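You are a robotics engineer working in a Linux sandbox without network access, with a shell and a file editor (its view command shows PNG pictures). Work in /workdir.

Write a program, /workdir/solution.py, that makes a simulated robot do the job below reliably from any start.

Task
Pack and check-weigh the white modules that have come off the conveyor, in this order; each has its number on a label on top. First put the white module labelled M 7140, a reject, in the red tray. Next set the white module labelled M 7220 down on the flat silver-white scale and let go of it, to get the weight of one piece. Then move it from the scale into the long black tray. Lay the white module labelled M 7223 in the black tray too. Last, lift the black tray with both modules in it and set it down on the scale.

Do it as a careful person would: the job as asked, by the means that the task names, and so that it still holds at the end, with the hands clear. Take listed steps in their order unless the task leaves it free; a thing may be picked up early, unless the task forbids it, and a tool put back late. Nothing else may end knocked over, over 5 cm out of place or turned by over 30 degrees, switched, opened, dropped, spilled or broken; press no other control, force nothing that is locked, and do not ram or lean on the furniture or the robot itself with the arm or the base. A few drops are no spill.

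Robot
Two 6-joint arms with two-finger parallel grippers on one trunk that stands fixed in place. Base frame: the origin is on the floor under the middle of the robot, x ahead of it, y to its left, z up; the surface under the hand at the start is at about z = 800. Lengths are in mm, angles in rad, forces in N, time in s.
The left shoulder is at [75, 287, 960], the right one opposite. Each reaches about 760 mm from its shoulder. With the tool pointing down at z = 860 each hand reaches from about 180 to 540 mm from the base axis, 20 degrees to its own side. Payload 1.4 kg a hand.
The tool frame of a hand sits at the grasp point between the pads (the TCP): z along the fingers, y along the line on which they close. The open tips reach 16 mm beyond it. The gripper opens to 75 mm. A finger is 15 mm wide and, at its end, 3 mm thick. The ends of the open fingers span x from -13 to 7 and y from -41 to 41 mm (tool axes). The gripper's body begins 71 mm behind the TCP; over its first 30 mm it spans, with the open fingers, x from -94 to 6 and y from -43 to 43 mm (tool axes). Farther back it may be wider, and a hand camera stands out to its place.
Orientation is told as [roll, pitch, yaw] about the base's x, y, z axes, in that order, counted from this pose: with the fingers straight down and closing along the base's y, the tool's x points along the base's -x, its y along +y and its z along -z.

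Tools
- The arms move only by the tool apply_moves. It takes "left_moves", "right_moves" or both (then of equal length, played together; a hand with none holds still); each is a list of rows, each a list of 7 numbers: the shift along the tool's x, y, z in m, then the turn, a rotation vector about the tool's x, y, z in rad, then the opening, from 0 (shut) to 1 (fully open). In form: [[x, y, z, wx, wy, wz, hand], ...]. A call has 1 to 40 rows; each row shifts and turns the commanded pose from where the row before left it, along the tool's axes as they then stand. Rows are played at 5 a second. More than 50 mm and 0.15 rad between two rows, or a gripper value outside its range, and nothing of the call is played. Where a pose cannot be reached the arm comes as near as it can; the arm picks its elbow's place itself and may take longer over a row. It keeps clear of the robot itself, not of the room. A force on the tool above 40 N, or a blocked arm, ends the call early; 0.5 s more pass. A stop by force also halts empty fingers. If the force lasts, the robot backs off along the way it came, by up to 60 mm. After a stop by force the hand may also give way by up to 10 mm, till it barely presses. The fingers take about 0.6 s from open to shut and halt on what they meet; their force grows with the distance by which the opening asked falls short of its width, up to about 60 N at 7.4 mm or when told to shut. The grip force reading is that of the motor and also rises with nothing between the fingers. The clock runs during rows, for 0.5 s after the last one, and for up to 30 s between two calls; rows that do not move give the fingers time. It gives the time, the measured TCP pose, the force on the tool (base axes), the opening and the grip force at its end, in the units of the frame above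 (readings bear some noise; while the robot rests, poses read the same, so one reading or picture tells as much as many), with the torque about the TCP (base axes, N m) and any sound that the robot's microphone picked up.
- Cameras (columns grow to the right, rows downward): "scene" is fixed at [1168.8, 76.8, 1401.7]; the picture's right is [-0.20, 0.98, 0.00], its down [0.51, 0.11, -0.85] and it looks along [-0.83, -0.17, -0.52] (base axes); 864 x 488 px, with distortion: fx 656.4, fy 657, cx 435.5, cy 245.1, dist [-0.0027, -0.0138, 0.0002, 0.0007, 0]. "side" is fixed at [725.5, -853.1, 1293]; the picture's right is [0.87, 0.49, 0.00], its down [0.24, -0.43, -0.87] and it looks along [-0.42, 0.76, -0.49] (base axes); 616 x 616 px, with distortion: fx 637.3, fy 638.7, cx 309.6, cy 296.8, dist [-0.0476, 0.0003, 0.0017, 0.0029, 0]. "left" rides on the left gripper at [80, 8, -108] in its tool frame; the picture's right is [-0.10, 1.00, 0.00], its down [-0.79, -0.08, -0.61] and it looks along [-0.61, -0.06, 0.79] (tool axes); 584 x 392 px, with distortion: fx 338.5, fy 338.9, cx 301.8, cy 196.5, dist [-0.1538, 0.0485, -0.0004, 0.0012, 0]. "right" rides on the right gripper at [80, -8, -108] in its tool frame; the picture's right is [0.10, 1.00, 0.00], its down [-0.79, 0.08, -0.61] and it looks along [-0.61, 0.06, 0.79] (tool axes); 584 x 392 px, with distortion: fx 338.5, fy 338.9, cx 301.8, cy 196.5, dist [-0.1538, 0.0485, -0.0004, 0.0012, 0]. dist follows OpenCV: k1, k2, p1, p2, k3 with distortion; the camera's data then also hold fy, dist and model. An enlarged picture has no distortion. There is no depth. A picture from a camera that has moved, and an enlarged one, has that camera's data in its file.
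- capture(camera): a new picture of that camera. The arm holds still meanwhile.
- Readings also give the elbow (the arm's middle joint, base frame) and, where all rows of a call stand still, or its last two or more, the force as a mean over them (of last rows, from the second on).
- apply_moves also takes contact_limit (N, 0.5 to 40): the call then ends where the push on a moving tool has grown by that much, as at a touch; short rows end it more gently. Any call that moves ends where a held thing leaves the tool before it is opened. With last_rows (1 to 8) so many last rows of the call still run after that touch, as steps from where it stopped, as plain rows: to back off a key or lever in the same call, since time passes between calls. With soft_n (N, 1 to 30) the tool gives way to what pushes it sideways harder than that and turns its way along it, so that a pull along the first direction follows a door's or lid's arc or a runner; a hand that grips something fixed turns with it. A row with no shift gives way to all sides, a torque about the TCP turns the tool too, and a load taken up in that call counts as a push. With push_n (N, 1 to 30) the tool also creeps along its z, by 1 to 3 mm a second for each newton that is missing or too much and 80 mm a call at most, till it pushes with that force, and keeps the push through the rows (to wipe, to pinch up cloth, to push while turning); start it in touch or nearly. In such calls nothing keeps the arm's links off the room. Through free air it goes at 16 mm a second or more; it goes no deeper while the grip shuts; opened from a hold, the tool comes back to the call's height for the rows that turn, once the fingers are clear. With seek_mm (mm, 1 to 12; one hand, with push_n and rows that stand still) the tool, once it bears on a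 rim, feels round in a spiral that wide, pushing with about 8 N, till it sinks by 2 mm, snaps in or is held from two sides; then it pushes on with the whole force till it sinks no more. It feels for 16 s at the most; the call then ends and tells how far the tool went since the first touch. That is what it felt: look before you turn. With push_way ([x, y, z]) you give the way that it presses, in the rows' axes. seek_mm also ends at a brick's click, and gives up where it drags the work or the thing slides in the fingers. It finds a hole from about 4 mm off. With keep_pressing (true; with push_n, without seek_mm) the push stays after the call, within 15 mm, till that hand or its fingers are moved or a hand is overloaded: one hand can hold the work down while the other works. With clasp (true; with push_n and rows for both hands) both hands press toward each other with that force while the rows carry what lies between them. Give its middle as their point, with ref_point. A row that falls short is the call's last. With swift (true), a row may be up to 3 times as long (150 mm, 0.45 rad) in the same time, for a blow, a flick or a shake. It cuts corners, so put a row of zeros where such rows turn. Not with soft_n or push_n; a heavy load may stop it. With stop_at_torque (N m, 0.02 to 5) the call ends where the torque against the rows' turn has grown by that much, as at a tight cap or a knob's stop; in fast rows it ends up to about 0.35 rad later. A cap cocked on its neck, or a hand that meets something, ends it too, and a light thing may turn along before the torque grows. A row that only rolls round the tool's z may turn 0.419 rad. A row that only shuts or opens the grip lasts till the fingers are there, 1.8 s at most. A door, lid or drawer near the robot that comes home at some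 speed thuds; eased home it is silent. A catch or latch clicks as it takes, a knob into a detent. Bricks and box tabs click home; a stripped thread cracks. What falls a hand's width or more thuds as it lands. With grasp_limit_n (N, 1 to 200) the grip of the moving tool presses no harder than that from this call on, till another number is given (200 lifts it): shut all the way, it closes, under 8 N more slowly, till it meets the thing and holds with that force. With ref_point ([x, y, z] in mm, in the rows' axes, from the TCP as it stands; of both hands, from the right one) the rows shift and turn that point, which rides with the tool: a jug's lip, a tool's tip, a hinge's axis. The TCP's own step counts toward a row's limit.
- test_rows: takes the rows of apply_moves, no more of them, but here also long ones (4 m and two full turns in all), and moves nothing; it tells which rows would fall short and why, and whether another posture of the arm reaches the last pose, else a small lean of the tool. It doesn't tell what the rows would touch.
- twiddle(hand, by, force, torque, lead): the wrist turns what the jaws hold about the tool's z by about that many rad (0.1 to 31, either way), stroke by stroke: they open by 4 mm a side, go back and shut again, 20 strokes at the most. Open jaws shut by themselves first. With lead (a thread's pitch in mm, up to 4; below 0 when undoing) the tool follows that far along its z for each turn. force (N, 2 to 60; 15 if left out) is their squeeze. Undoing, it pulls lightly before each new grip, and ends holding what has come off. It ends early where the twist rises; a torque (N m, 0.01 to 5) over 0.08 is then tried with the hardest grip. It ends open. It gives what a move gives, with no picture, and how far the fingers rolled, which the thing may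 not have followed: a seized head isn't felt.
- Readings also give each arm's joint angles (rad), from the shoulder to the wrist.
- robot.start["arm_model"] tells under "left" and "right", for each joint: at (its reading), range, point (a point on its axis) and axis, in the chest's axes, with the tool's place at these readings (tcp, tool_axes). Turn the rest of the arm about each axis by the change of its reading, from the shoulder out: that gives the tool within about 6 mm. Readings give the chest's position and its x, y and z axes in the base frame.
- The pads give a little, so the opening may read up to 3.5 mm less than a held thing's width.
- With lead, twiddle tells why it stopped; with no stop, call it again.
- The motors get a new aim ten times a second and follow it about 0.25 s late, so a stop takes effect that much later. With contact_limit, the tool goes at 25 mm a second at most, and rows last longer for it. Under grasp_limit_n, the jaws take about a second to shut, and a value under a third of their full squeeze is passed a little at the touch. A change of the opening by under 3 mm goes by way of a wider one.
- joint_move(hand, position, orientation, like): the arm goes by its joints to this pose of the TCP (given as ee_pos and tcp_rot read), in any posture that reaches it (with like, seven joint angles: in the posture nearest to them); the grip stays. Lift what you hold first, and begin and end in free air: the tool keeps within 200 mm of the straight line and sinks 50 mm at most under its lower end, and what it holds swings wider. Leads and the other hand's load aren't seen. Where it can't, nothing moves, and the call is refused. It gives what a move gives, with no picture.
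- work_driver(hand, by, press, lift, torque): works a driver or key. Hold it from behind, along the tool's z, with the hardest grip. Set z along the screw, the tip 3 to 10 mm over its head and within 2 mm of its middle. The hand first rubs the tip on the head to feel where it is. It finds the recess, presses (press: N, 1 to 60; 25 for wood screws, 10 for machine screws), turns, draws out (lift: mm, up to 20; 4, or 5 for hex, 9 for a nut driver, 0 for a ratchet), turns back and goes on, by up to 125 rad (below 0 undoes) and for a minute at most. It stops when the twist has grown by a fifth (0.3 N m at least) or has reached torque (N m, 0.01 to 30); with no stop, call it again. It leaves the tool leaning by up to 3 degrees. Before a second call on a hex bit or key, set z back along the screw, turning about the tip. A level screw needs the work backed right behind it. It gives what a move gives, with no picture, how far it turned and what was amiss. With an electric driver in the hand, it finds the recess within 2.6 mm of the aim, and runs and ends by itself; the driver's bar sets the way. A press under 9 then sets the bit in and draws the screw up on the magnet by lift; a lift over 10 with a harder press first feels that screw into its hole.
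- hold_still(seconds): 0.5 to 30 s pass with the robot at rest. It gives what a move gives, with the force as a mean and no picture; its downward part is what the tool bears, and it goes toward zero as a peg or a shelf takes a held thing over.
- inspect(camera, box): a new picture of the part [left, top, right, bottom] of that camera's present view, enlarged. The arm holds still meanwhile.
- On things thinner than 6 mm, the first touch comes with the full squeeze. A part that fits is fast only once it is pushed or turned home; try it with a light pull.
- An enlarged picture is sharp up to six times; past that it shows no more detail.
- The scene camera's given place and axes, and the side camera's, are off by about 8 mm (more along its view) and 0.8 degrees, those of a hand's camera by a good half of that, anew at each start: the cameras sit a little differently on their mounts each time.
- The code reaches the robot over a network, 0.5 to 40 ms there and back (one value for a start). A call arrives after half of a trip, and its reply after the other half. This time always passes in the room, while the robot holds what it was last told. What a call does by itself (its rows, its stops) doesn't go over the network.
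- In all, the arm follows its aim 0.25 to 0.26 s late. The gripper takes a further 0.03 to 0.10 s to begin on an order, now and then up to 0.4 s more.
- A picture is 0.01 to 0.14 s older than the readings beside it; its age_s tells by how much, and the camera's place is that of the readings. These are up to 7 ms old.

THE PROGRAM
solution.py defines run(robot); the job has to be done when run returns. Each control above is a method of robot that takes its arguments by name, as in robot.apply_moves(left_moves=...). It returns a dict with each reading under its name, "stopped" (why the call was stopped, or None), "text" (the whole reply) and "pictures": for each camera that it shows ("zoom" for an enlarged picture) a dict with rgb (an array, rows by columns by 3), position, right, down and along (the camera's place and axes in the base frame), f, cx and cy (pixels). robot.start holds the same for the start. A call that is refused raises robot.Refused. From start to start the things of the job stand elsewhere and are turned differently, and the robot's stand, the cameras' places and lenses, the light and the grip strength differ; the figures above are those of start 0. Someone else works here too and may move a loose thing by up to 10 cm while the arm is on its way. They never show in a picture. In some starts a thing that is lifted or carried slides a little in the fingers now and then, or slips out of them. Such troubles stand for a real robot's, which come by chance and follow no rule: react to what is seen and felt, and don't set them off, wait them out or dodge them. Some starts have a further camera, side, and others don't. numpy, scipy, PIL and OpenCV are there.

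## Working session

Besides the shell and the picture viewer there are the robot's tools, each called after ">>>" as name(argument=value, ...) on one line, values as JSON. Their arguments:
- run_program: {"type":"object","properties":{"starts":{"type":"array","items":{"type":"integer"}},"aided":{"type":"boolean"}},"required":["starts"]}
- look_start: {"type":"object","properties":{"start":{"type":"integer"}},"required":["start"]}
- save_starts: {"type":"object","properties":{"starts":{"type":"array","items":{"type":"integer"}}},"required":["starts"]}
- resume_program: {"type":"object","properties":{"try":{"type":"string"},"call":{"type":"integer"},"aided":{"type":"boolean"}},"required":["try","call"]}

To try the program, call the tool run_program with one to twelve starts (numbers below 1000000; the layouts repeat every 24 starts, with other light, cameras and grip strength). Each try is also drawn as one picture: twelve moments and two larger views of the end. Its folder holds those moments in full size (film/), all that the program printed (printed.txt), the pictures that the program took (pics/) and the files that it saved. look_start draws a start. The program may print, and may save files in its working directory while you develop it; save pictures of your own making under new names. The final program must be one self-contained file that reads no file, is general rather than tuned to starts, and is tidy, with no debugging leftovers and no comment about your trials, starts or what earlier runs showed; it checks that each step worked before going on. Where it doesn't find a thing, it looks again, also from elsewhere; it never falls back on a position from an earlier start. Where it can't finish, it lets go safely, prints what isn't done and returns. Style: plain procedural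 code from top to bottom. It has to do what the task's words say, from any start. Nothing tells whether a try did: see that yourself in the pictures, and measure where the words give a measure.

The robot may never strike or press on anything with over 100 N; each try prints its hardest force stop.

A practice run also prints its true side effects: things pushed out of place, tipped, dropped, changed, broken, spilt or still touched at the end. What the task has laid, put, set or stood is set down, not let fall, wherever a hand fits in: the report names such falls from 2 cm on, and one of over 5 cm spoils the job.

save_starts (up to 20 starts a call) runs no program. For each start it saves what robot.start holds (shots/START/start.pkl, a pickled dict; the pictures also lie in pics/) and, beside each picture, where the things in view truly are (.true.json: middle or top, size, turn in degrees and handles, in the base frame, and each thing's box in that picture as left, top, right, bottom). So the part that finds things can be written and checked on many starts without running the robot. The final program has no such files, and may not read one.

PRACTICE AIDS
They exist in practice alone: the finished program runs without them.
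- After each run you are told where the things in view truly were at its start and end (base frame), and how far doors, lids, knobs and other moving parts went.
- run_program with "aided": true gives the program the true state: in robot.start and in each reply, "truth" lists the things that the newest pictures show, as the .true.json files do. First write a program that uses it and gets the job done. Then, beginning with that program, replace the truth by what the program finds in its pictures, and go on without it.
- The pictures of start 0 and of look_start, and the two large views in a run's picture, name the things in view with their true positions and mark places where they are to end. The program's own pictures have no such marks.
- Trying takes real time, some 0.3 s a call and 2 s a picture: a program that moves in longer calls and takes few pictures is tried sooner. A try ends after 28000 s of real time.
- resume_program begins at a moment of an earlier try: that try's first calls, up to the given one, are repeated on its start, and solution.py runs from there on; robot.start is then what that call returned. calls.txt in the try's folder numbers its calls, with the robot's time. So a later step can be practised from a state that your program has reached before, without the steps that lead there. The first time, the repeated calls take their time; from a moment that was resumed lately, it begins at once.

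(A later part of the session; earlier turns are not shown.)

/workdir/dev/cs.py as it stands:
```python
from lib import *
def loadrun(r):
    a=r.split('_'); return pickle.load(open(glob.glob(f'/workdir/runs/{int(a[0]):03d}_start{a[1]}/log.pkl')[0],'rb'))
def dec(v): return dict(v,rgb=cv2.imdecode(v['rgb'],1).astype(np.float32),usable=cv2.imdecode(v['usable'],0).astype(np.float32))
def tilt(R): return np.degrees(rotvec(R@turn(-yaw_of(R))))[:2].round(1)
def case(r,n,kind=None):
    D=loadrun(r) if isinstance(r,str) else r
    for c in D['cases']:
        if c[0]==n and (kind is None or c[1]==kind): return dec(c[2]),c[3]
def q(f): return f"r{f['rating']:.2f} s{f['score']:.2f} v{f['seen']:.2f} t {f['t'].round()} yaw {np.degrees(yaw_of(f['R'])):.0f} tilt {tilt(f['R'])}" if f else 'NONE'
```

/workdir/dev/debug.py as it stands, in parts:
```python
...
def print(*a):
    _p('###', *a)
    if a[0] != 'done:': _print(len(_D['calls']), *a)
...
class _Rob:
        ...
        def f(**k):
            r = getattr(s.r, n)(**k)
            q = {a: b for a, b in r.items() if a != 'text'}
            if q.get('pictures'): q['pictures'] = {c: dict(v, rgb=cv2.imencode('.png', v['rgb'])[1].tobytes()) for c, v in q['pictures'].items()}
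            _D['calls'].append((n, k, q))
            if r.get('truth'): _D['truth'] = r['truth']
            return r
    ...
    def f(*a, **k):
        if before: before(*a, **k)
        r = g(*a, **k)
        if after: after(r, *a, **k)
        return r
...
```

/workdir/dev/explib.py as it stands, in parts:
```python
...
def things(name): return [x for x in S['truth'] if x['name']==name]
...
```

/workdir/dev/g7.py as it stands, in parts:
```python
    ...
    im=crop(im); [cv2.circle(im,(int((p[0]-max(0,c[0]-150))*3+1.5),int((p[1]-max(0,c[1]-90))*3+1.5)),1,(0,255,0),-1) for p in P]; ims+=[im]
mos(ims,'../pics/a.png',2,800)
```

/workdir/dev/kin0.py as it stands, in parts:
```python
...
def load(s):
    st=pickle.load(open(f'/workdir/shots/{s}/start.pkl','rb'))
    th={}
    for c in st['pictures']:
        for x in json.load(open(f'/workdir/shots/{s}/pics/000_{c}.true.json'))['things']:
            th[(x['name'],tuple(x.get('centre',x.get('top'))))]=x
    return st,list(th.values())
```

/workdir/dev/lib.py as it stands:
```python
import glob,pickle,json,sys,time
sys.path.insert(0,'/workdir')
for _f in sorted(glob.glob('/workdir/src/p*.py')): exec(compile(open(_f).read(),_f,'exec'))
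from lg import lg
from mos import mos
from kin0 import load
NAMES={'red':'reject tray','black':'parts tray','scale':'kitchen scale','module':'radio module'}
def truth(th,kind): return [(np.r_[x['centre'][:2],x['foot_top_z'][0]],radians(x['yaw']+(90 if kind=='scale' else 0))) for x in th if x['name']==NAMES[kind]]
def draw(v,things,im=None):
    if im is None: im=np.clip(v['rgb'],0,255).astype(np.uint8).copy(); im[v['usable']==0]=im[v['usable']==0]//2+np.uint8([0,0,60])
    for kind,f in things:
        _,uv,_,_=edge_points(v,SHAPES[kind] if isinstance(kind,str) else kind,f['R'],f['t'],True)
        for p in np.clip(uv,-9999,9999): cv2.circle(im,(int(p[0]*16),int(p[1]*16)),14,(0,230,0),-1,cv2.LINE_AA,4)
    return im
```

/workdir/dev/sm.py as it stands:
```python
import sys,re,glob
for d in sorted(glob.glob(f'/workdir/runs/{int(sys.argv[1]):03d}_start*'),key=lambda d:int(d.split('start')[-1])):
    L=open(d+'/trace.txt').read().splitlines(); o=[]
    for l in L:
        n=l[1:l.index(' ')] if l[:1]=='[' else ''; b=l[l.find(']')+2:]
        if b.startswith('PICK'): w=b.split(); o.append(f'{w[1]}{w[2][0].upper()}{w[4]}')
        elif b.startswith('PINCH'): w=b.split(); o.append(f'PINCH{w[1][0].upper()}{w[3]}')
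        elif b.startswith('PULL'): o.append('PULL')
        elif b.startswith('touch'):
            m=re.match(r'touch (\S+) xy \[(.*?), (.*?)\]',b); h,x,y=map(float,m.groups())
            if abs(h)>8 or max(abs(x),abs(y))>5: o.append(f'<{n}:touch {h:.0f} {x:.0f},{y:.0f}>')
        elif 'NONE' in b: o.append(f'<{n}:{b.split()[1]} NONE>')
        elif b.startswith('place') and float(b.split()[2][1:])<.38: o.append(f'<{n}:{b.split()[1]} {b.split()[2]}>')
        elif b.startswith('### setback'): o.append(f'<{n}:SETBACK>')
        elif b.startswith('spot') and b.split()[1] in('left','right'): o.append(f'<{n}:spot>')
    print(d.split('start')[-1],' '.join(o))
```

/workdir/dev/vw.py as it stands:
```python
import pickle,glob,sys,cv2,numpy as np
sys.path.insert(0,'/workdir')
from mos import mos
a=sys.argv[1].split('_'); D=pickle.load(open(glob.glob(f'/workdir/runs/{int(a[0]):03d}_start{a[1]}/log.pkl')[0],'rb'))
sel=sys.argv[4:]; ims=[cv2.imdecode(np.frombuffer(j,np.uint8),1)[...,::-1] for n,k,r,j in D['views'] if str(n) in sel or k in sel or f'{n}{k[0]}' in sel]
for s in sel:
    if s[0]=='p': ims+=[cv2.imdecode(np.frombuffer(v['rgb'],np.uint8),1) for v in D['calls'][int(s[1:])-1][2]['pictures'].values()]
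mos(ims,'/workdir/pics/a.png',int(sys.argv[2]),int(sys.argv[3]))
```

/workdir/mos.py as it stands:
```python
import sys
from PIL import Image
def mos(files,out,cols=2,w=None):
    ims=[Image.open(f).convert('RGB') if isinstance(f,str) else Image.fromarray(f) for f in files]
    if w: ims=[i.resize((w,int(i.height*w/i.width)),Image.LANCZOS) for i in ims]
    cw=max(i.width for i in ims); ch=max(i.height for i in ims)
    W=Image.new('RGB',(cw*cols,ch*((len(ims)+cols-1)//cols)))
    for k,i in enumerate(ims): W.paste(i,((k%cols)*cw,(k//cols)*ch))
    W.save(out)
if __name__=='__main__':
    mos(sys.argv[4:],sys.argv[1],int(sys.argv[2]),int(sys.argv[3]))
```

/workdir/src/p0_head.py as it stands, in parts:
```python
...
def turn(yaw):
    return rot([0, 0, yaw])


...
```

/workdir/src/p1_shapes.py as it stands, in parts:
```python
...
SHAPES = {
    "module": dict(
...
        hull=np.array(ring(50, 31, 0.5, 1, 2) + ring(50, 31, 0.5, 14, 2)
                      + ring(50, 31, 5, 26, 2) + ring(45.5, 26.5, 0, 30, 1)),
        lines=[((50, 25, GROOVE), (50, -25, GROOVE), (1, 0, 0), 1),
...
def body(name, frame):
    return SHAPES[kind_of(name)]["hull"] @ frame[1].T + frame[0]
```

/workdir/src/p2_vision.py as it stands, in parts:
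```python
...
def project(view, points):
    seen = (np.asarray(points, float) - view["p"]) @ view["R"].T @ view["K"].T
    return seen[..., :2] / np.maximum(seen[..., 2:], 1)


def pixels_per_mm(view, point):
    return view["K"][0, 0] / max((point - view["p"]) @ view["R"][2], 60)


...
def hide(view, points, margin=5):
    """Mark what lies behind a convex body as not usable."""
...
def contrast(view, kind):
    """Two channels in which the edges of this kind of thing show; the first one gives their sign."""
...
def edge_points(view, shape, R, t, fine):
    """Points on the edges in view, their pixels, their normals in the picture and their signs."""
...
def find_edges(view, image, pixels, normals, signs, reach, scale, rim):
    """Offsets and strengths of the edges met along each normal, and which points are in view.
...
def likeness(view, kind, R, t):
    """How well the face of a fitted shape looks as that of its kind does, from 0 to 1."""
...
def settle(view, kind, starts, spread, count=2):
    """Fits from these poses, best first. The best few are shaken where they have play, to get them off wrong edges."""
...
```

```bash
cd /workdir && python3 dev/sm.py 8 | cut -c1-300; python3 dev/sm.py 9; awk -F'[][ ]' '$2>108 && $2<176' runs/009_start4/trace.txt | cut -c1-120;  awk -F'[][ ]' '$2>100 && $2<146' runs/009_start10/trace.txt | cut -c1-120
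```

```text
1 7140R10 7220L5 7220L30 7223R20 PULL PINCHL21
2 <21:spot> 7140R10 <54:red r0.30> 7220L0 <74:scale r0.33> <76:scale NONE> <81:scale r0.33> <91:touch -14 0,0> <94:scale r0.37> <98:black NONE> <101:SETBACK> <104:black NONE> <107:SETBACK> <110:black NONE> <119:spot> <119:SETBACK> <123:black r0.36> <128:black r0.34> <130:SETBACK> <141:black NONE> <1
3 7140R20 <52:red NONE> 7220L10 7220L35 7223R35 <141:black r0.35> <153:touch 14 4,1> <156:black r0.37> <169:touch -5 6,1> PULL <191:touch -10 3,-1> PINCHL12 <219:scale r0.33> <226:touch 16 5,0>
4 7140R35 <19:7140 NONE> <23:SETBACK> 7140R35 <38:red NONE> <38:SETBACK> 7140R35 <66:red NONE> <66:SETBACK> 7140R35 <94:red r0.34> <112:touch -5 -12,-3> <115:SETBACK> 7140R40 <123:7140 NONE> <136:spot> <147:spot> <156:spot> <166:spot> <176:spot> <186:spot> <192:SETBACK> 7140R40 <216:red r0.32> <227:
5 7140R10 7220L10 7220L40 <101:touch -0 8,-3> 7223R40 <111:7223 NONE> <117:SETBACK> 7223R40 <124:7223 NONE> <128:SETBACK> 7223R40 <138:7223 NONE> <143:spot> <143:SETBACK> 7223R40 <149:7223 NONE> <155:spot> <159:spot> <165:spot> <174:spot> <174:SETBACK> 7223R40 <182:7223 NONE> <187:spot> <193:spot> <
6 7140R5 7220L5 7220L35 7223R20 <120:black r0.31> PULL PINCHL17 <171:SETBACK> PINCHL12 <214:touch 5 6,1> 7220L5
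2 7140R15 7220L0 7220L30 <101:black NONE> 7223R30 PINCHL21 <161:black NONE> <161:SETBACK> PINCHL26 <201:touch 15 6,2>
4 7140R35 <28:red r0.37> <38:touch -8 7,2> 7220L15 7220L25 <106:touch -7 7,-1> <119:SETBACK> 7223L40 <141:SETBACK> <150:touch 4 6,-4> <160:SETBACK> <171:SETBACK> <175:SETBACK> <187:SETBACK> <198:SETBACK>
5 7140R10 7220L5 7220L40 7223R40 <128:touch -2 6,2> PULL PINCHL21 <181:touch 5 6,-1>
7 7140R5 7220L0 7220L15 7223R35 PINCHL12 <171:touch 4 8,6>
8 7140R5 <39:touch -8 2,0> 7220L10 7220L40 7223L40 <110:7223 NONE> <114:SETBACK> 7223L40 <135:black NONE> PULL <178:touch -9 7,-2> PINCHL12 <188:black r0.35> <211:touch -1 8,-4>
9 7140R10 <17:7140 NONE> <20:SETBACK> 7140R10 7220L5 7220L35 7223R25 <143:SETBACK> 7223R25 <170:black r0.33> PULL <202:touch -8 3,1> PINCHL17
10 7140R0 <43:touch -8 1,0> 7220L0 7220L30 7223L45 <113:7223 NONE> <118:SETBACK> 7223L45 <129:7223 NONE> <133:SETBACK> 7223L45 <140:7223 NONE> <144:spot> <144:SETBACK> 7223L45 <151:7223 NONE> <157:spot> <157:SETBACK> 7223L45 <163:7223 NONE> <167:spot> <174:spot> <182:spot> <182:SETBACK> 7223L45 <189:7223 NONE> <197:spot> <205:spot> <205:SETBACK> 7223L45 <212:7223 NONE> <220:spot> <220:SETBACK>
11 7140R5 <40:touch -8 1,-2> 7220L0 7220L15 7223R25 <109:7223 NONE> <114:SETBACK> 7223R25 PINCHL12 <180:touch 4 8,5>
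[109 t=147] module 7220 r0.76 s0.76 v1.00 tilt [-0.4, -0.4]
[109 t=147]    -> 7220 [633, 212, 808] -178 err [3, -4, 4]
[109 t=147] place black r0.63 s0.71 v0.66 tilt [-0.1, -0.3] shift [-1, 1, 1]
[109 t=147]    -> black [631, 140, 809] 92 err [1, -3, 9]
[109 t=147] ### done: lay M 7220 in the black tray
[111 t=151] place black r0.60 s0.68 v0.67 tilt [-2.2, 0.8] shift [70, -14, -27]
[111 t=151]    -> black [704, 132, 788] 91 err [74, -11, -12]
[114 t=154] place black r0.56 s0.60 v0.83 tilt [-0.3, -1.9] shift [71, 25, 25]
[114 t=154]    -> black [770, 157, 805] 91 err [140, 14, 5]
[116 t=157] place black r0.49 s0.64 v0.43 tilt [0.5, 0.6] shift [-97, -28, -22]
[116 t=157]    -> black [674, 128, 783] 92 err [44, -15, -17]
[119 t=161] place black r0.60 s0.68 v0.65 tilt [1.3, -3.9] shift [75, -6, -24]
[119 t=161]    -> black [737, 118, 741] 94 err [107, -25, -59]
[119 t=161] ### setback: the black tray keeps moving
[123 t=166] place black r0.48 s0.55 v0.64 tilt [1.3, -1.0] shift [-54, -45, -13]
[123 t=166]    -> black [679, 68, 726] 94 err [49, -75, -74]
[126 t=169] place black r0.51 s0.52 v0.91 tilt [-2.7, -0.2] shift [2, 14, 2]
[126 t=169]    -> black [681, 92, 730] 90 err [51, -51, -70]
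[126 t=169] PICK 7223 left lean 40 [-30, 0, 22]
[129 t=175] module 7223 r0.72 s0.73 v1.00 tilt [0.8, 5.4]
[129 t=175]    -> 7223 [481, 89, 807] 2 err [1, -4, 7]
[131 t=179] module 7223 r0.76 s0.76 v1.00 tilt [-0.8, -0.2]
[131 t=179]    -> 7223 [482, 89, 806] 2 err [2, -4, 6]
[133 t=180] module 7223 r0.73 s0.73 v1.00 tilt [0.0, -0.3]
[133 t=180]    -> 7223 [483, 89, 806] 2 err [3, -4, 6]
[135 t=184] hold 7223 61.4 tool in thing [-29.0, -1.9, 23.0]
[138 t=187] seat [-27.2, 0.4, 22.2] lean 40.3 w 61.4 z 876.5
[141 t=194] ### setback: stopped in row 5 (left hand): the arm was blocked; the commanded pose is now the measured one
[150 t=207] touch 3.9 xy [6, -4] F [-0.1, 0.5, -0.8]
[150 t=207]    -> 7223 [488, 83, 811] 2 err [-1, -7, 11]
[154 t=213] place black r0.56 s0.61 v0.79 tilt [-1.4, -6.3] shift [135, 7, -12]
[154 t=213]    -> black [790, 104, 677] 95 err [120, -30, -123]
[156 t=215] place black r0.54 s0.57 v0.82 tilt [0.5, -0.6] shift [61, 3, 13]
[156 t=215]    -> black [848, 104, 686] 91 err [178, -30, -114]
[158 t=218] place black r0.48 s0.54 v0.64 tilt [1.4, -3.9] shift [-24, -114, 24]
[158 t=218]    -> black [809, -16, 691] 94 err [139, -150, -109]
[160 t=220] place black r0.47 s0.55 v0.57 tilt [3.0, -2.8] shift [-98, 93, 29]
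[160 t=220]    -> black [700, 65, 700] 100 err [30, -69, -100]
[160 t=220] ### setback: the black tray keeps moving
[163 t=225] place black r0.45 s0.59 v0.41 tilt [-0.7, -0.7] shift [-124, 8, -11]
[163 t=225]    -> black [573, 77, 689] 100 err [-97, -57, -111]
[166 t=228] place black r0.46 s0.56 v0.52 tilt [2.3, -0.5] shift [116, 33, -23]
[166 t=228]    -> black [687, 99, 663] 101 err [17, -35, -137]
[169 t=231] place black r0.51 s0.64 v0.48 tilt [0.1, -0.4] shift [-92, -72, -31]
[169 t=231]    -> black [593, 27, 632] 101 err [-77, -107, -168]
[171 t=234] place black r0.48 s0.60 v0.50 tilt [0.4, -0.8] shift [109, 32, 26]
[171 t=234]    -> black [698, 58, 655] 101 err [28, -76, -145]
[171 t=234] ### setback: the black tray keeps moving
[175 t=238] place black r0.51 s0.56 v0.76 tilt [0.2, -4.9] shift [22, 29, -12]
[175 t=238]    -> black [695, 86, 627] 101 err [25, -48, -173]
[175 t=238] ### setback: no hand can take module M 7223 to the black tray
[103 t=139] touch -2.4 xy [4, -1] F [2.1, -1.2, 1.4]
[103 t=139]    -> 7220 [560, -17, 804] 130 err [3, 0, 0]
[106 t=143] module 7220 r0.76 s0.76 v1.00 tilt [0.2, 0.6]
[106 t=143]    -> 7220 [558, -14, 805] 130 err [1, 3, 1]
[106 t=143] place black r0.55 s0.64 v0.62 tilt [-0.3, 0.7] shift [1, 1, 1]
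[106 t=143]    -> black [615, 33, 802] 38 err [-1, 2, 2]
[106 t=143] ### done: lay M 7220 in the black tray
[109 t=148] place black r0.67 s0.70 v0.87 tilt [-0.2, -1.5] shift [2, 2, 3]
[109 t=148]    -> black [613, 36, 803] 39 err [-3, 5, 3]
[109 t=148] PICK 7223 left lean 45 [30, 0, 22]
[111 t=154] module 7223 r0.61 s0.61 v1.00 tilt [0.2, 1.4]
[111 t=154]    -> 7223 [413, 0, 802] 92 err [-1, -5, 2]
[113 t=156] module 7223 NONE
[118 t=168]    -> 7223 [427, 15, 800] 92 err [13, 10, 0]
[118 t=168] spot scene ['7223']
[118 t=168] ### setback: module M 7223 was not where it had been
[121 t=178] place black r0.69 s0.71 v0.88 tilt [-0.3, -1.4] shift [2, -4, 2]
[121 t=178]    -> black [612, 32, 803] 39 err [-4, 1, 3]
[121 t=178] PICK 7223 left lean 45 [30, 0, 22]
[123 t=183] module 7223 r0.60 s0.60 v1.00 tilt [0.5, 1.3]
[123 t=183]    -> 7223 [412, 1, 802] 92 err [-2, -4, 2]
[125 t=185] module 7223 r0.59 s0.59 v1.00 tilt [-0.2, 0.7]
[125 t=185]    -> 7223 [413, 0, 802] 92 err [-1, -5, 2]
[127 t=187] module 7223 r0.57 s0.57 v1.00 tilt [0.0, -0.0]
[127 t=187]    -> 7223 [412, 0, 801] 91 err [-2, -5, 1]
[129 t=188] module 7223 NONE
[133 t=200]    -> 7223 [411, -1, 800] 93 err [-3, -6, 0]
[133 t=200] spot side ['7223']
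[133 t=200] ### setback: module M 7223 was not where it had been
[136 t=208] place black r0.67 s0.69 v0.90 tilt [-0.2, -1.9] shift [4, 0, 3]
[136 t=208]    -> black [612, 33, 803] 39 err [-4, 2, 3]
[136 t=208] PICK 7223 left lean 45 [30, 0, 22]
[138 t=213] module 7223 r0.48 s0.55 v1.00 tilt [-0.0, 1.8]
[138 t=213]    -> 7223 [412, 2, 802] 91 err [-2, -3, 2]
[140 t=215] module 7223 NONE
[144 t=227]    -> 7223 [418, 8, 800] 94 err [5, 3, 0]
[144 t=227] spot left ['7223']
[144 t=227] ### setback: module M 7223 was not where it had been
```

```bash
cd /workdir && python3 dev/vw.py 9_4 3 520 111 114 116 119 123 126 && cp pics/a.png pics/b.png && python3 dev/vw.py 9_10 3 520 111 113 140 && cp pics/a.png pics/c.png && python3 dev/vw.py 9_2 3 520 101b 161 && cp pics/a.png pics/d.png && python3 dev/vw.py 9_8 3 520 110 135b 188 && python3 -c "
import cv2,numpy as np
cv2.imwrite('pics/a.png',np.vstack([cv2.imread(f'pics/{x}.png') for x in 'bcda']))"
```

```text
(no output)
```

View /workdir/pics/a.png

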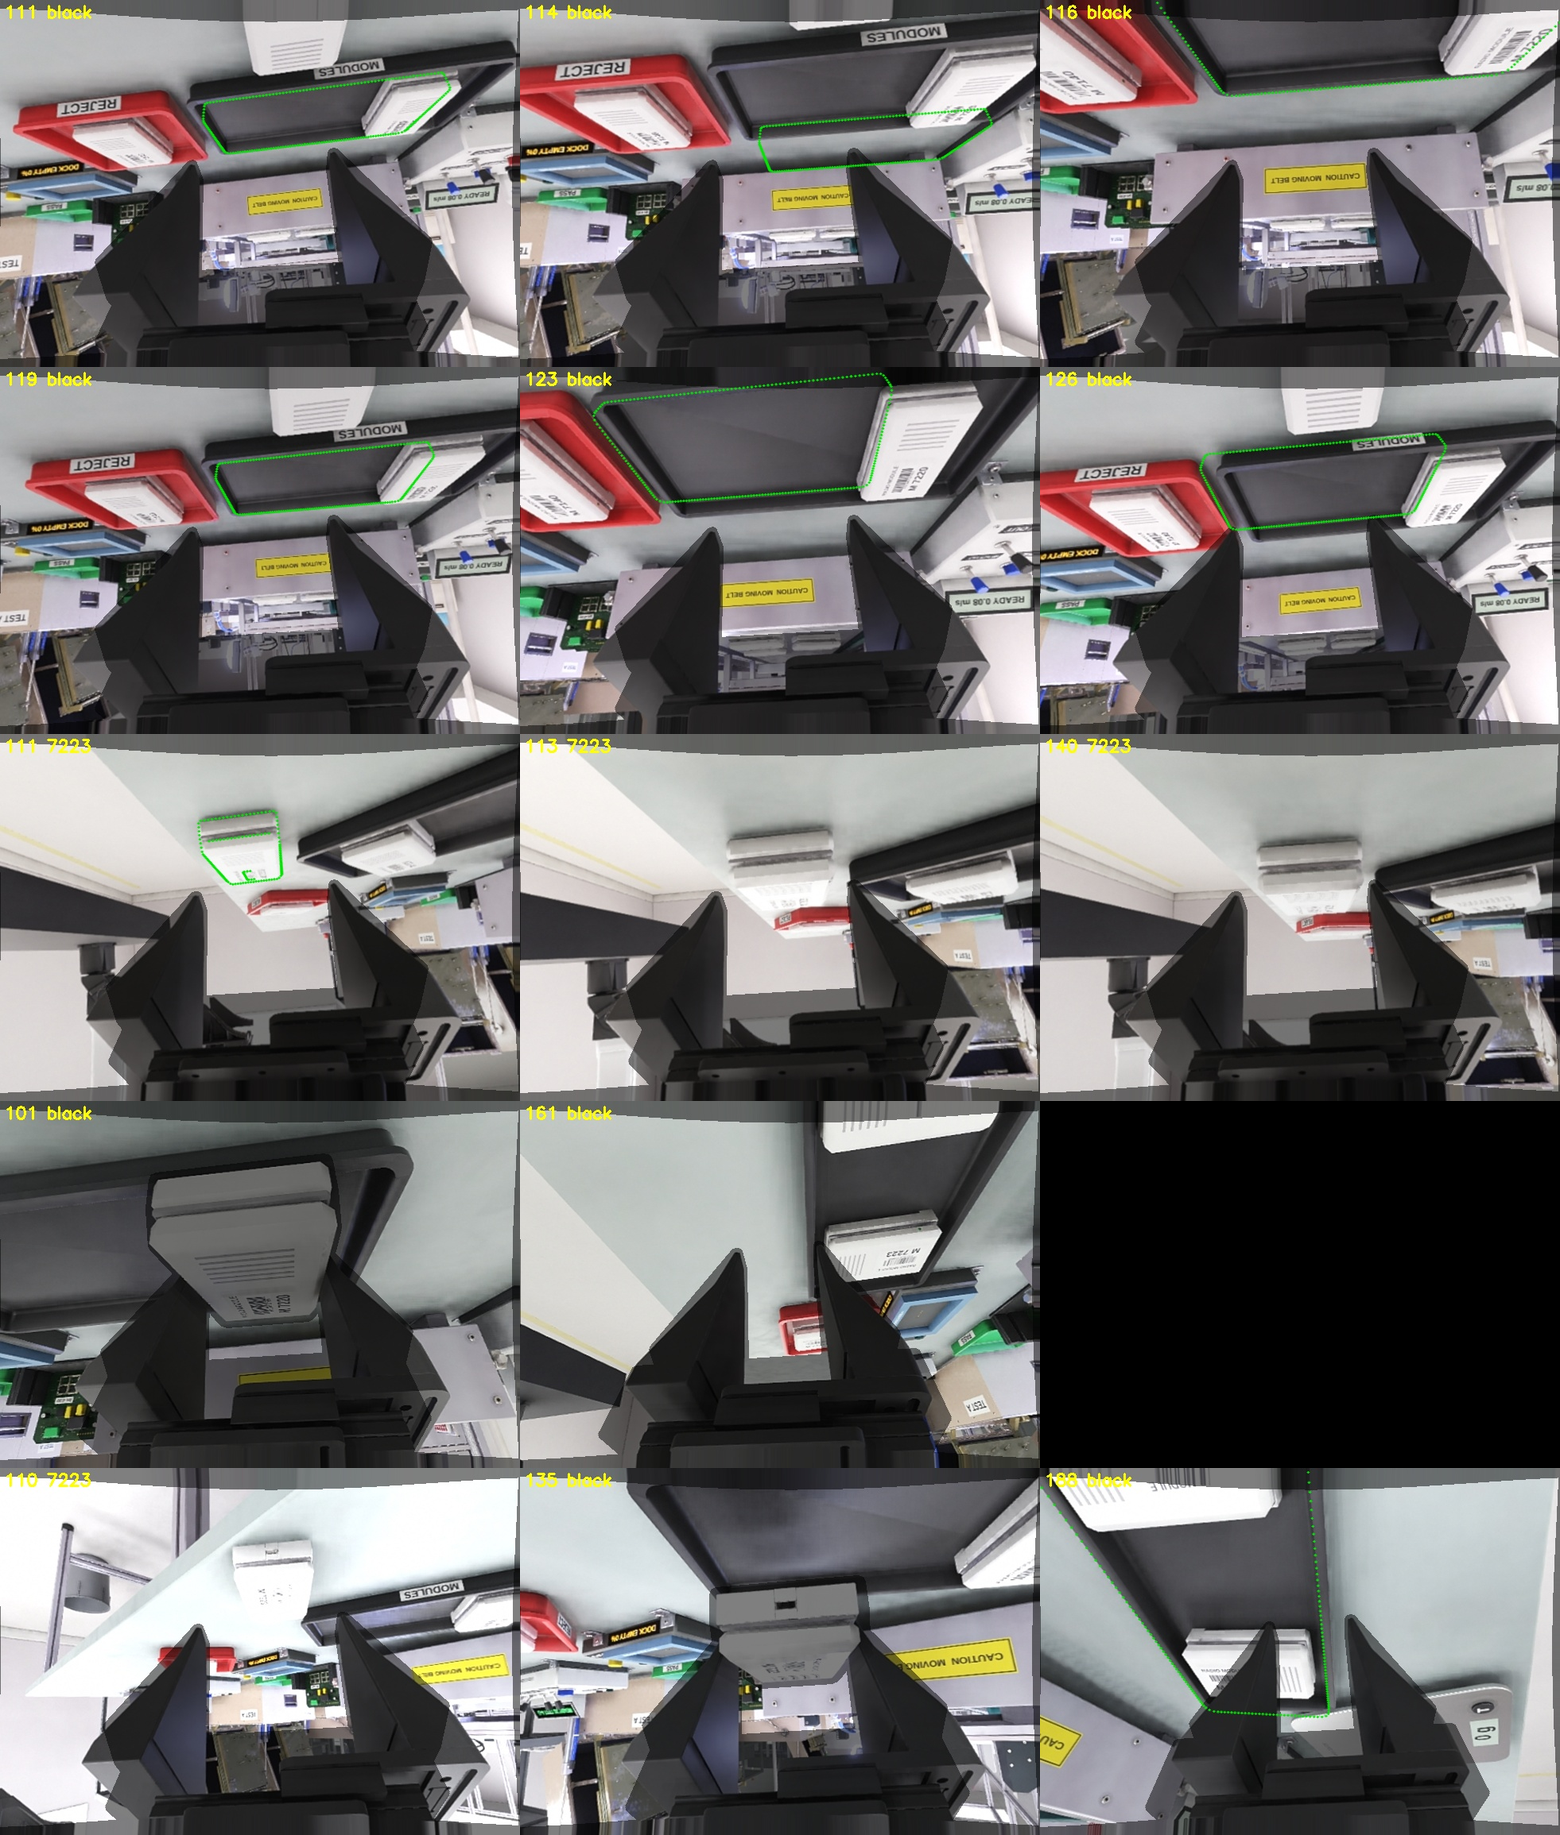

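```bash
cd /workdir/dev && cat > g9.py <<'E'
from cs import *
ims=[]
for r,n in(('9_4',111),('9_4',119),('9_2',101),('9_2',161),('9_8',135),('9_9',170)):
    v,a=case(r,n,'place'); kind,job,args,res=a; t,R=job.things[kind]
    if r=='9_4': t=np.array([631,141,805.]); R=turn(radians(91))
    if r=='9_4' and n==111 or r!='9_4':
      for label in LABELS:
        if not job.load or job.load.name not in (label, "black"): hide(v, body(label, job.things[label]))
    F=settle(v,kind,[(R,t+[dx,dy,dz]) for dx in(-15,0,15) for dy in(-15,0,15) for dz in (0,12)],[25,25,15,.08,.08,.2]); f=F[0]
    print(r,n,t.round(),q(f),round(likeness(v,kind,f['R'],f['t']),2),'| from prior',q(settle(v,kind,[(R,t)],args[0])[0]))
    im=np.uint8(v['rgb'].clip(0,255)); im[v['usable']==0]//=2
    P,px,nr,sg=edge_points(v,SHAPES[kind],f['R'],f['t'],True); sc=pixels_per_mm(v,f['t'])
    o,s,seen=find_edges(v,contrast(v,kind),px,nr,sg,int(max(3,2.5*sc)),sc,9); m=(s/(s+.025)*np.exp(-.5*(o/max(1.2,.7*sc))**2)).max(1)
    for p,mm,se in zip(px.clip(-999,999),m,seen):
        if se: cv2.circle(im,(int(p[0]),int(p[1])),2,(int(255*(1-mm)),int(255*mm),0),-1)
    for p in project(v,body(kind,(t,R))).clip(-999,999): cv2.circle(im,(int(p[0]),int(p[1])),1,(0,200,255),-1)
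    ims.append(im[:330])
mos(ims,'../pics/a.png',2,760)
E
python3 g9.py
```

```text
9_4 111 [631. 141. 805.] r0.56 s0.58 v0.87 t [630. 138. 806.] yaw 93 tilt [-1.6 -1.6] 1.0 | from prior r0.56 s0.58 v0.87 t [630. 137. 805.] yaw 93 tilt [-1.5 -1.7]
9_4 119 [631. 141. 805.] r0.53 s0.54 v0.89 t [624. 143. 810.] yaw 92 tilt [-0.  -0.3] 1.0 | from prior r0.51 s0.53 v0.90 t [629. 142. 807.] yaw 93 tilt [ 0.2 -1.1]
9_2 101 [596. -53. 823.] r0.55 s0.66 v0.52 t [629. -53. 841.] yaw 93 tilt [ 0.6 -0.4] 1.0 | from prior r0.01 s0.01 v0.28 t [596. -53. 823.] yaw 91 tilt [-0.1 -0.1]
9_2 161 [580. -55. 812.] r0.28 s0.38 v0.38 t [606. -60. 808.] yaw 91 tilt [1.3 0.7] 1.0 | from prior r0.06 s0.07 v0.45 t [588. -55. 810.] yaw 91 tilt [0.5 0.2]
9_8 135 [620.  23. 796.] r0.46 s0.79 v0.17 t [603.  39. 787.] yaw 67 tilt [0.9 0.4] 1.0 | from prior r0.00 s0.00 v0.22 t [620.  23. 796.] yaw 67 tilt [-0.   0.1]
9_9 170 [603. -27. 808.] r0.38 s0.53 v0.34 t [623. -30. 803.] yaw 91 tilt [-3.2  0.9] 1.0 | from prior r0.33 s0.52 v0.22 t [605. -29. 810.] yaw 92 tilt [-0.1 -0.1]
```

View /workdir/pics/a.png

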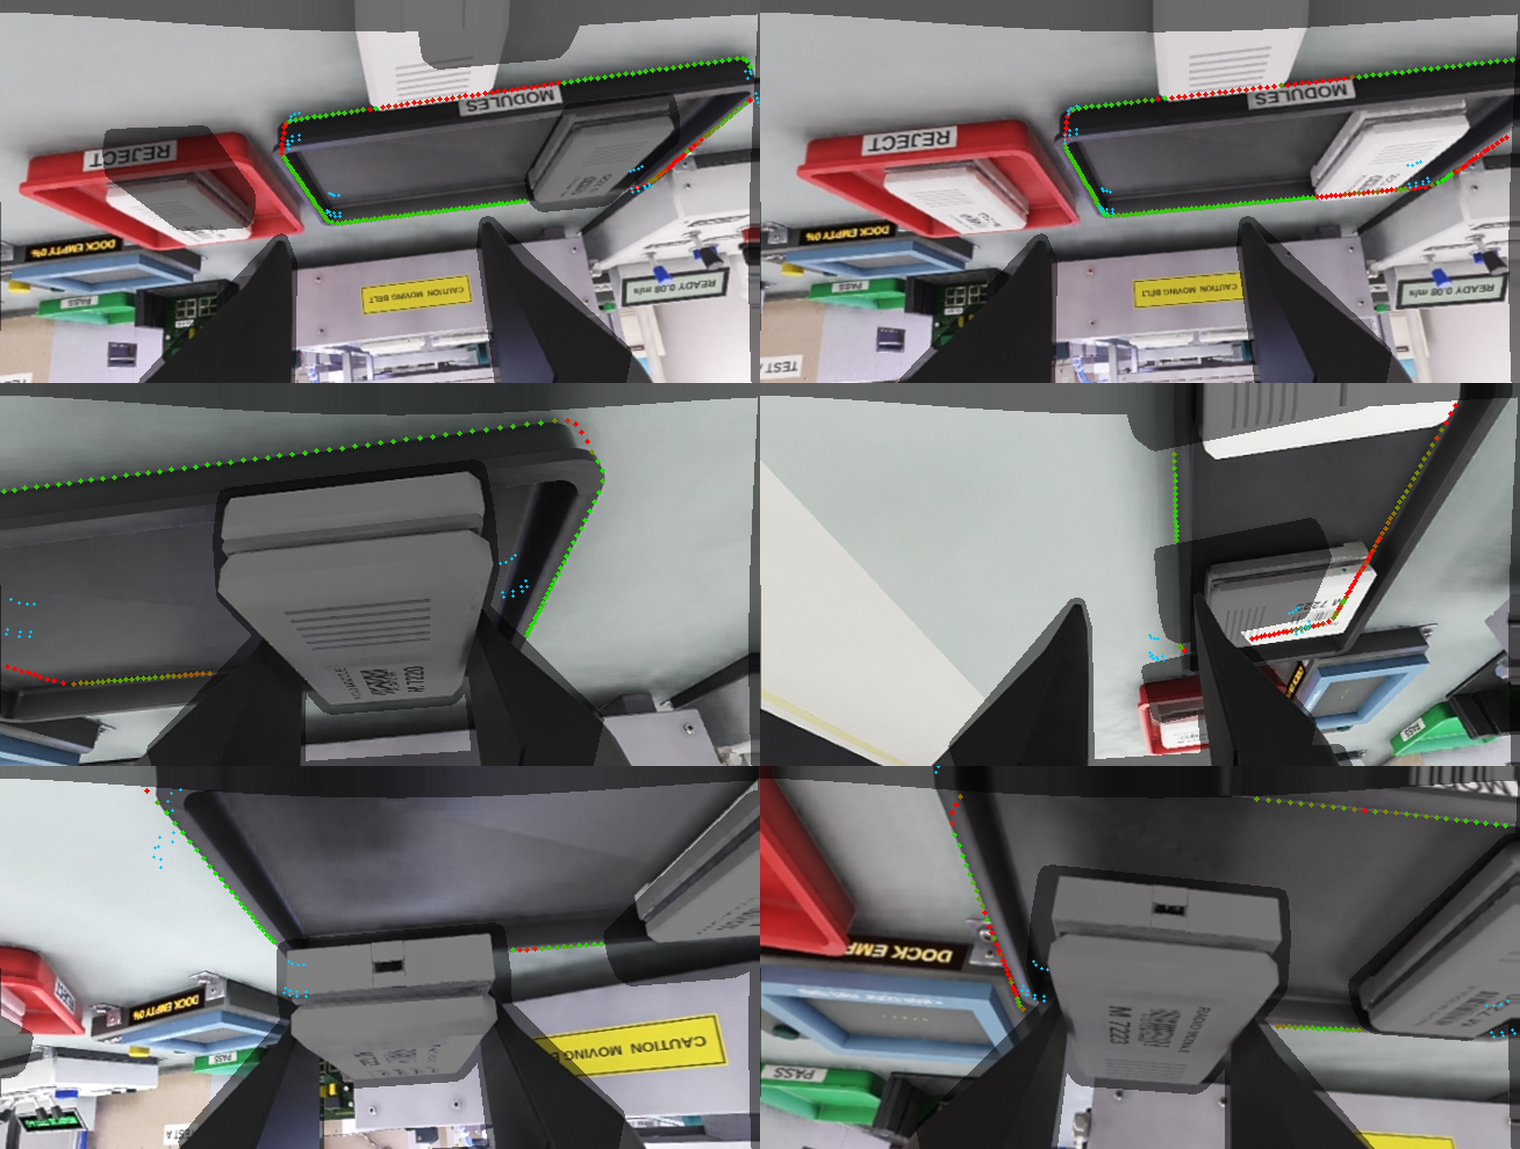

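```bash
cd /workdir; ls; cat mk.sh; wc -l src/*.py dev/*.py; cat src/p0_head.py src/p1_shapes.py
```

```text
dev
mk.sh
mos.py
pics
runs
shots
solution.py
src
start0
summ.py
cd /workdir; if [ "$1" = final ]; then cat src/p*.py > solution.py; else cat src/p*.py dev/debug.py > solution.py; fi; python3 -c "import solution"
    80 src/p0_head.py
    80 src/p1_shapes.py
   345 src/p2_vision.py
   130 src/p3_arm.py
   239 src/p4_look.py
    82 src/p5_plan.py
   364 src/p6_job.py
    13 dev/bm.py
    18 dev/bp.py
    10 dev/cs.py
    61 dev/debug.py
    55 dev/e1.py
    38 dev/e2.py
     6 dev/ed.py
    34 dev/explib.py
    28 dev/f1.py
     4 dev/f2.py
    30 dev/f3.py
    10 dev/g1.py
    17 dev/g2.py
    15 dev/g3.py
    35 dev/g4.py
    14 dev/g5.py
    31 dev/g6.py
    14 dev/g7.py
    11 dev/g8.py
    18 dev/g9.py
    38 dev/kin0.py
    31 dev/kinpart.py
     9 dev/lg.py
    14 dev/lib.py
    22 dev/reach.py
    16 dev/sm.py
    24 dev/t1.py
    15 dev/t2.py
    29 dev/t3.py
    11 dev/t4.py
    17 dev/t5.py
    20 dev/v0.py
    60 dev/v1.py
    19 dev/v2.py
     8 dev/vw.py
  2115 total
"""Pack and check-weigh the radio modules. Lengths in mm, angles in rad, base frame."""
from itertools import product
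from math import atan2, cos, pi, radians, sin
from types import SimpleNamespace

import cv2
import numpy as np

LABELS = REJECT, SAMPLE, SECOND = "7140", "7220", "7223"

TABLE = 800.0
UP = np.array([0.0, 0.0, 1.0])
DOWN = np.diag([-1.0, 1.0, -1.0])
HANDS = ("left", "right")


class Setback(Exception):
    """Something went wrong that a new attempt may mend."""


# ---------------------------------------------------------------- geometry

def rot(vector):
    return cv2.Rodrigues(np.asarray(vector, float))[0]


def rotvec(R):
    return cv2.Rodrigues(R)[0].ravel()


def turn(yaw):
    return rot([0, 0, yaw])


def yaw_of(R):
    return atan2(R[1, 0] - R[0, 1], R[0, 0] + R[1, 1])


def wrap(angle, period=2 * pi):
    return (angle + period / 2) % period - period / 2


def norm(vector):
    return float(np.linalg.norm(vector))


def tool_rot(roll, pitch, yaw):
    return turn(yaw) @ rot([0, pitch, 0]) @ rot([roll, 0, 0]) @ DOWN


def nearest_rotation(rows):
    u, _, vt = np.linalg.svd(np.array(rows, float))
    return u @ vt


def tilt_of(R):
    return float(np.arccos(np.clip(R[2, 2], -1, 1)))


def combine(frame, local):
    """A pose is (place, axes). This gives, in the base frame, one that is told in another."""
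    return frame[0] + frame[1] @ local[0], frame[1] @ local[1]


def invert(frame):
    return -frame[1].T @ frame[0], frame[1].T


def relative(frame, other):
    return combine(invert(frame), other)


def raised(frame, by):
    return frame[0] + by * UP, frame[1]


def backed(tool, by):
    return tool[0] - by * tool[1][:, 2], tool[1]


# ---------------------------------------------------------------- what the things look like
# Each shape has its origin in the middle of its underside and x along its length.
# "hull" spans its outline. "lines" are edges within it, (from, to, normal of the face, sign):
# with sign 1 the brighter side is on the right, with sign 0 it may be either.
# "twins" are the turns by which it looks nearly, but not quite, the same.

def ring(a, b, radius, z, n=4):
    corners = enumerate([(1, 1), (-1, 1), (-1, -1), (1, -1)])
    return [(sx * (a - radius) + radius * cos(w), sy * (b - radius) + radius * sin(w), z)
            for k, (sx, sy) in corners for w in np.linspace(k * pi / 2, (k + 1) * pi / 2, n)]


def loop(points, sign=1):
    return [(a, b, UP, sign) for a, b in zip(points, points[1:] + points[:1])]


def patch(x0, x1, y0, y1, z, sign=1):
    return loop([(x0, y0, z), (x1, y0, z), (x1, y1, z), (x0, y1, z)], sign)


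def tray_shape(a, b, height, firm, twins):
    hull = ring(a, b, 10, height - 1) + ring(a, b, 10, height - 4) + ring(a - 2.5, b - 2.5, 7, 1)
    return dict(half=(a, b), height=height, period=pi, twins=twins, sign=1, gap=4, firm=firm, rim=9,
                hull=np.array(hull), lines=[], fine=[])


def finger_outline(side, opening):
    """Outline of one finger as its hand camera sees it, in tool axes."""
    y = opening / 2
    points = [(7.8, y + 21, -48.5), (7.8, y + 6.3, -13), (6.8, y + 2, 15.3),
              (6.8, y, 15.3), (-5.7, y, 17), (-35.5, y, -24.5)]
    return (np.array(points) * [1, side, 1])[::side]


GROOVE = 18.5
SHAPES = {
    "module": dict(
        half=(50, 31), height=30, period=2 * pi, twins=(0, pi), sign=-1, gap=3, firm=0.012, rim=0,
        hull=np.array(ring(50, 31, 0.5, 1, 2) + ring(50, 31, 0.5, 14, 2)
                      + ring(50, 31, 5, 26, 2) + ring(45.5, 26.5, 0, 30, 1)),
        lines=[((50, 25, GROOVE), (50, -25, GROOVE), (1, 0, 0), 1),
               ((-50, -25, GROOVE), (-50, 25, GROOVE), (-1, 0, 0), 1),
               ((-44, 31, GROOVE), (44, 31, GROOVE), (0, 1, 0), 1),
               ((44, -31, GROOVE), (-44, -31, GROOVE), (0, -1, 0), 1)]
        + patch(-34, -2.5, -2, 6.5, 30.3)[1:],
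        fine=[edge for x in 18 + 4.52 * np.arange(6) for edge in patch(x - 0.85, x + 0.85, -17, 17, 30)]),
    "red": tray_shape(72.5, 67.5, 25, 0.015, (0, pi / 2)),
    "black": tray_shape(145, 67.5, 22, 0.025, (0,)),
    "scale": dict(
        half=(110, 85), height=18, period=2 * pi, twins=(0, pi), sign=0, gap=4, firm=0.012, rim=0,
        hull=np.array(ring(110, 85, 20, 12, 5) + ring(110, 85, 20, 17, 5)),
        lines=patch(-98, -74, -30, 30, 18, 0)
        + loop([(x - 86, y - 55, z) for x, y, z in ring(9.5, 9.5, 9.5, 20, 3)[::3]]),
        fine=[]),
}
# Where things are laid: height of the floor, its middle along x, and its half length and width.
FLOORS = {"red": (4, 0, 67.5, 62.5), "black": (4, 0, 140, 62.5), "scale": (18, 18, 73, 70)}
TITLES = {"red": "the red tray", "black": "the black tray", "scale": "the scale"}
# The print on a module's lid as blocks of ink: x from, x to, y from, y to, darkness.
PRINT = [(16, 43, -17, 17, 0.13), (-37.5, 1, 11, 14.6, 0.35), (-34, -2.5, -2.3, 6.6, 0.45),
         (-30, -6, -5, -2.3, 0.25), (-33, -26, -14.5, -7.8, 0.45), (-23, -3, -14.5, -7.8, 0.38)]
# The digits 0 to 9 as pen strokes through points "xy" of a grid.
DIGITS = ["40 11 04 05 18 49 59 88 95 94 81 50 40", "17 59 50 10 90", "17 28 49 69 88 97 85 22 10 90",
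          "07 29 69 88 87 75 45 74 93 92 70 30 02", "70 79 69 03 02 92", "89 19 15 56 85 93 81 50 20 02",
          "88 59 28 05 03 11 40 71 93 85 56 25 03", "09 99 98 55 43 30",
          "45 16 18 49 88 86 45 13 01 40 91 83 45", "11 40 71 94 96 88 59 28 06 14 43 74 96"]


def kind_of(name):
    return name if name in SHAPES else "module"


def title(name):
    return TITLES.get(name, "module M " + name)


def body(name, frame):
    return SHAPES[kind_of(name)]["hull"] @ frame[1].T + frame[0]
```

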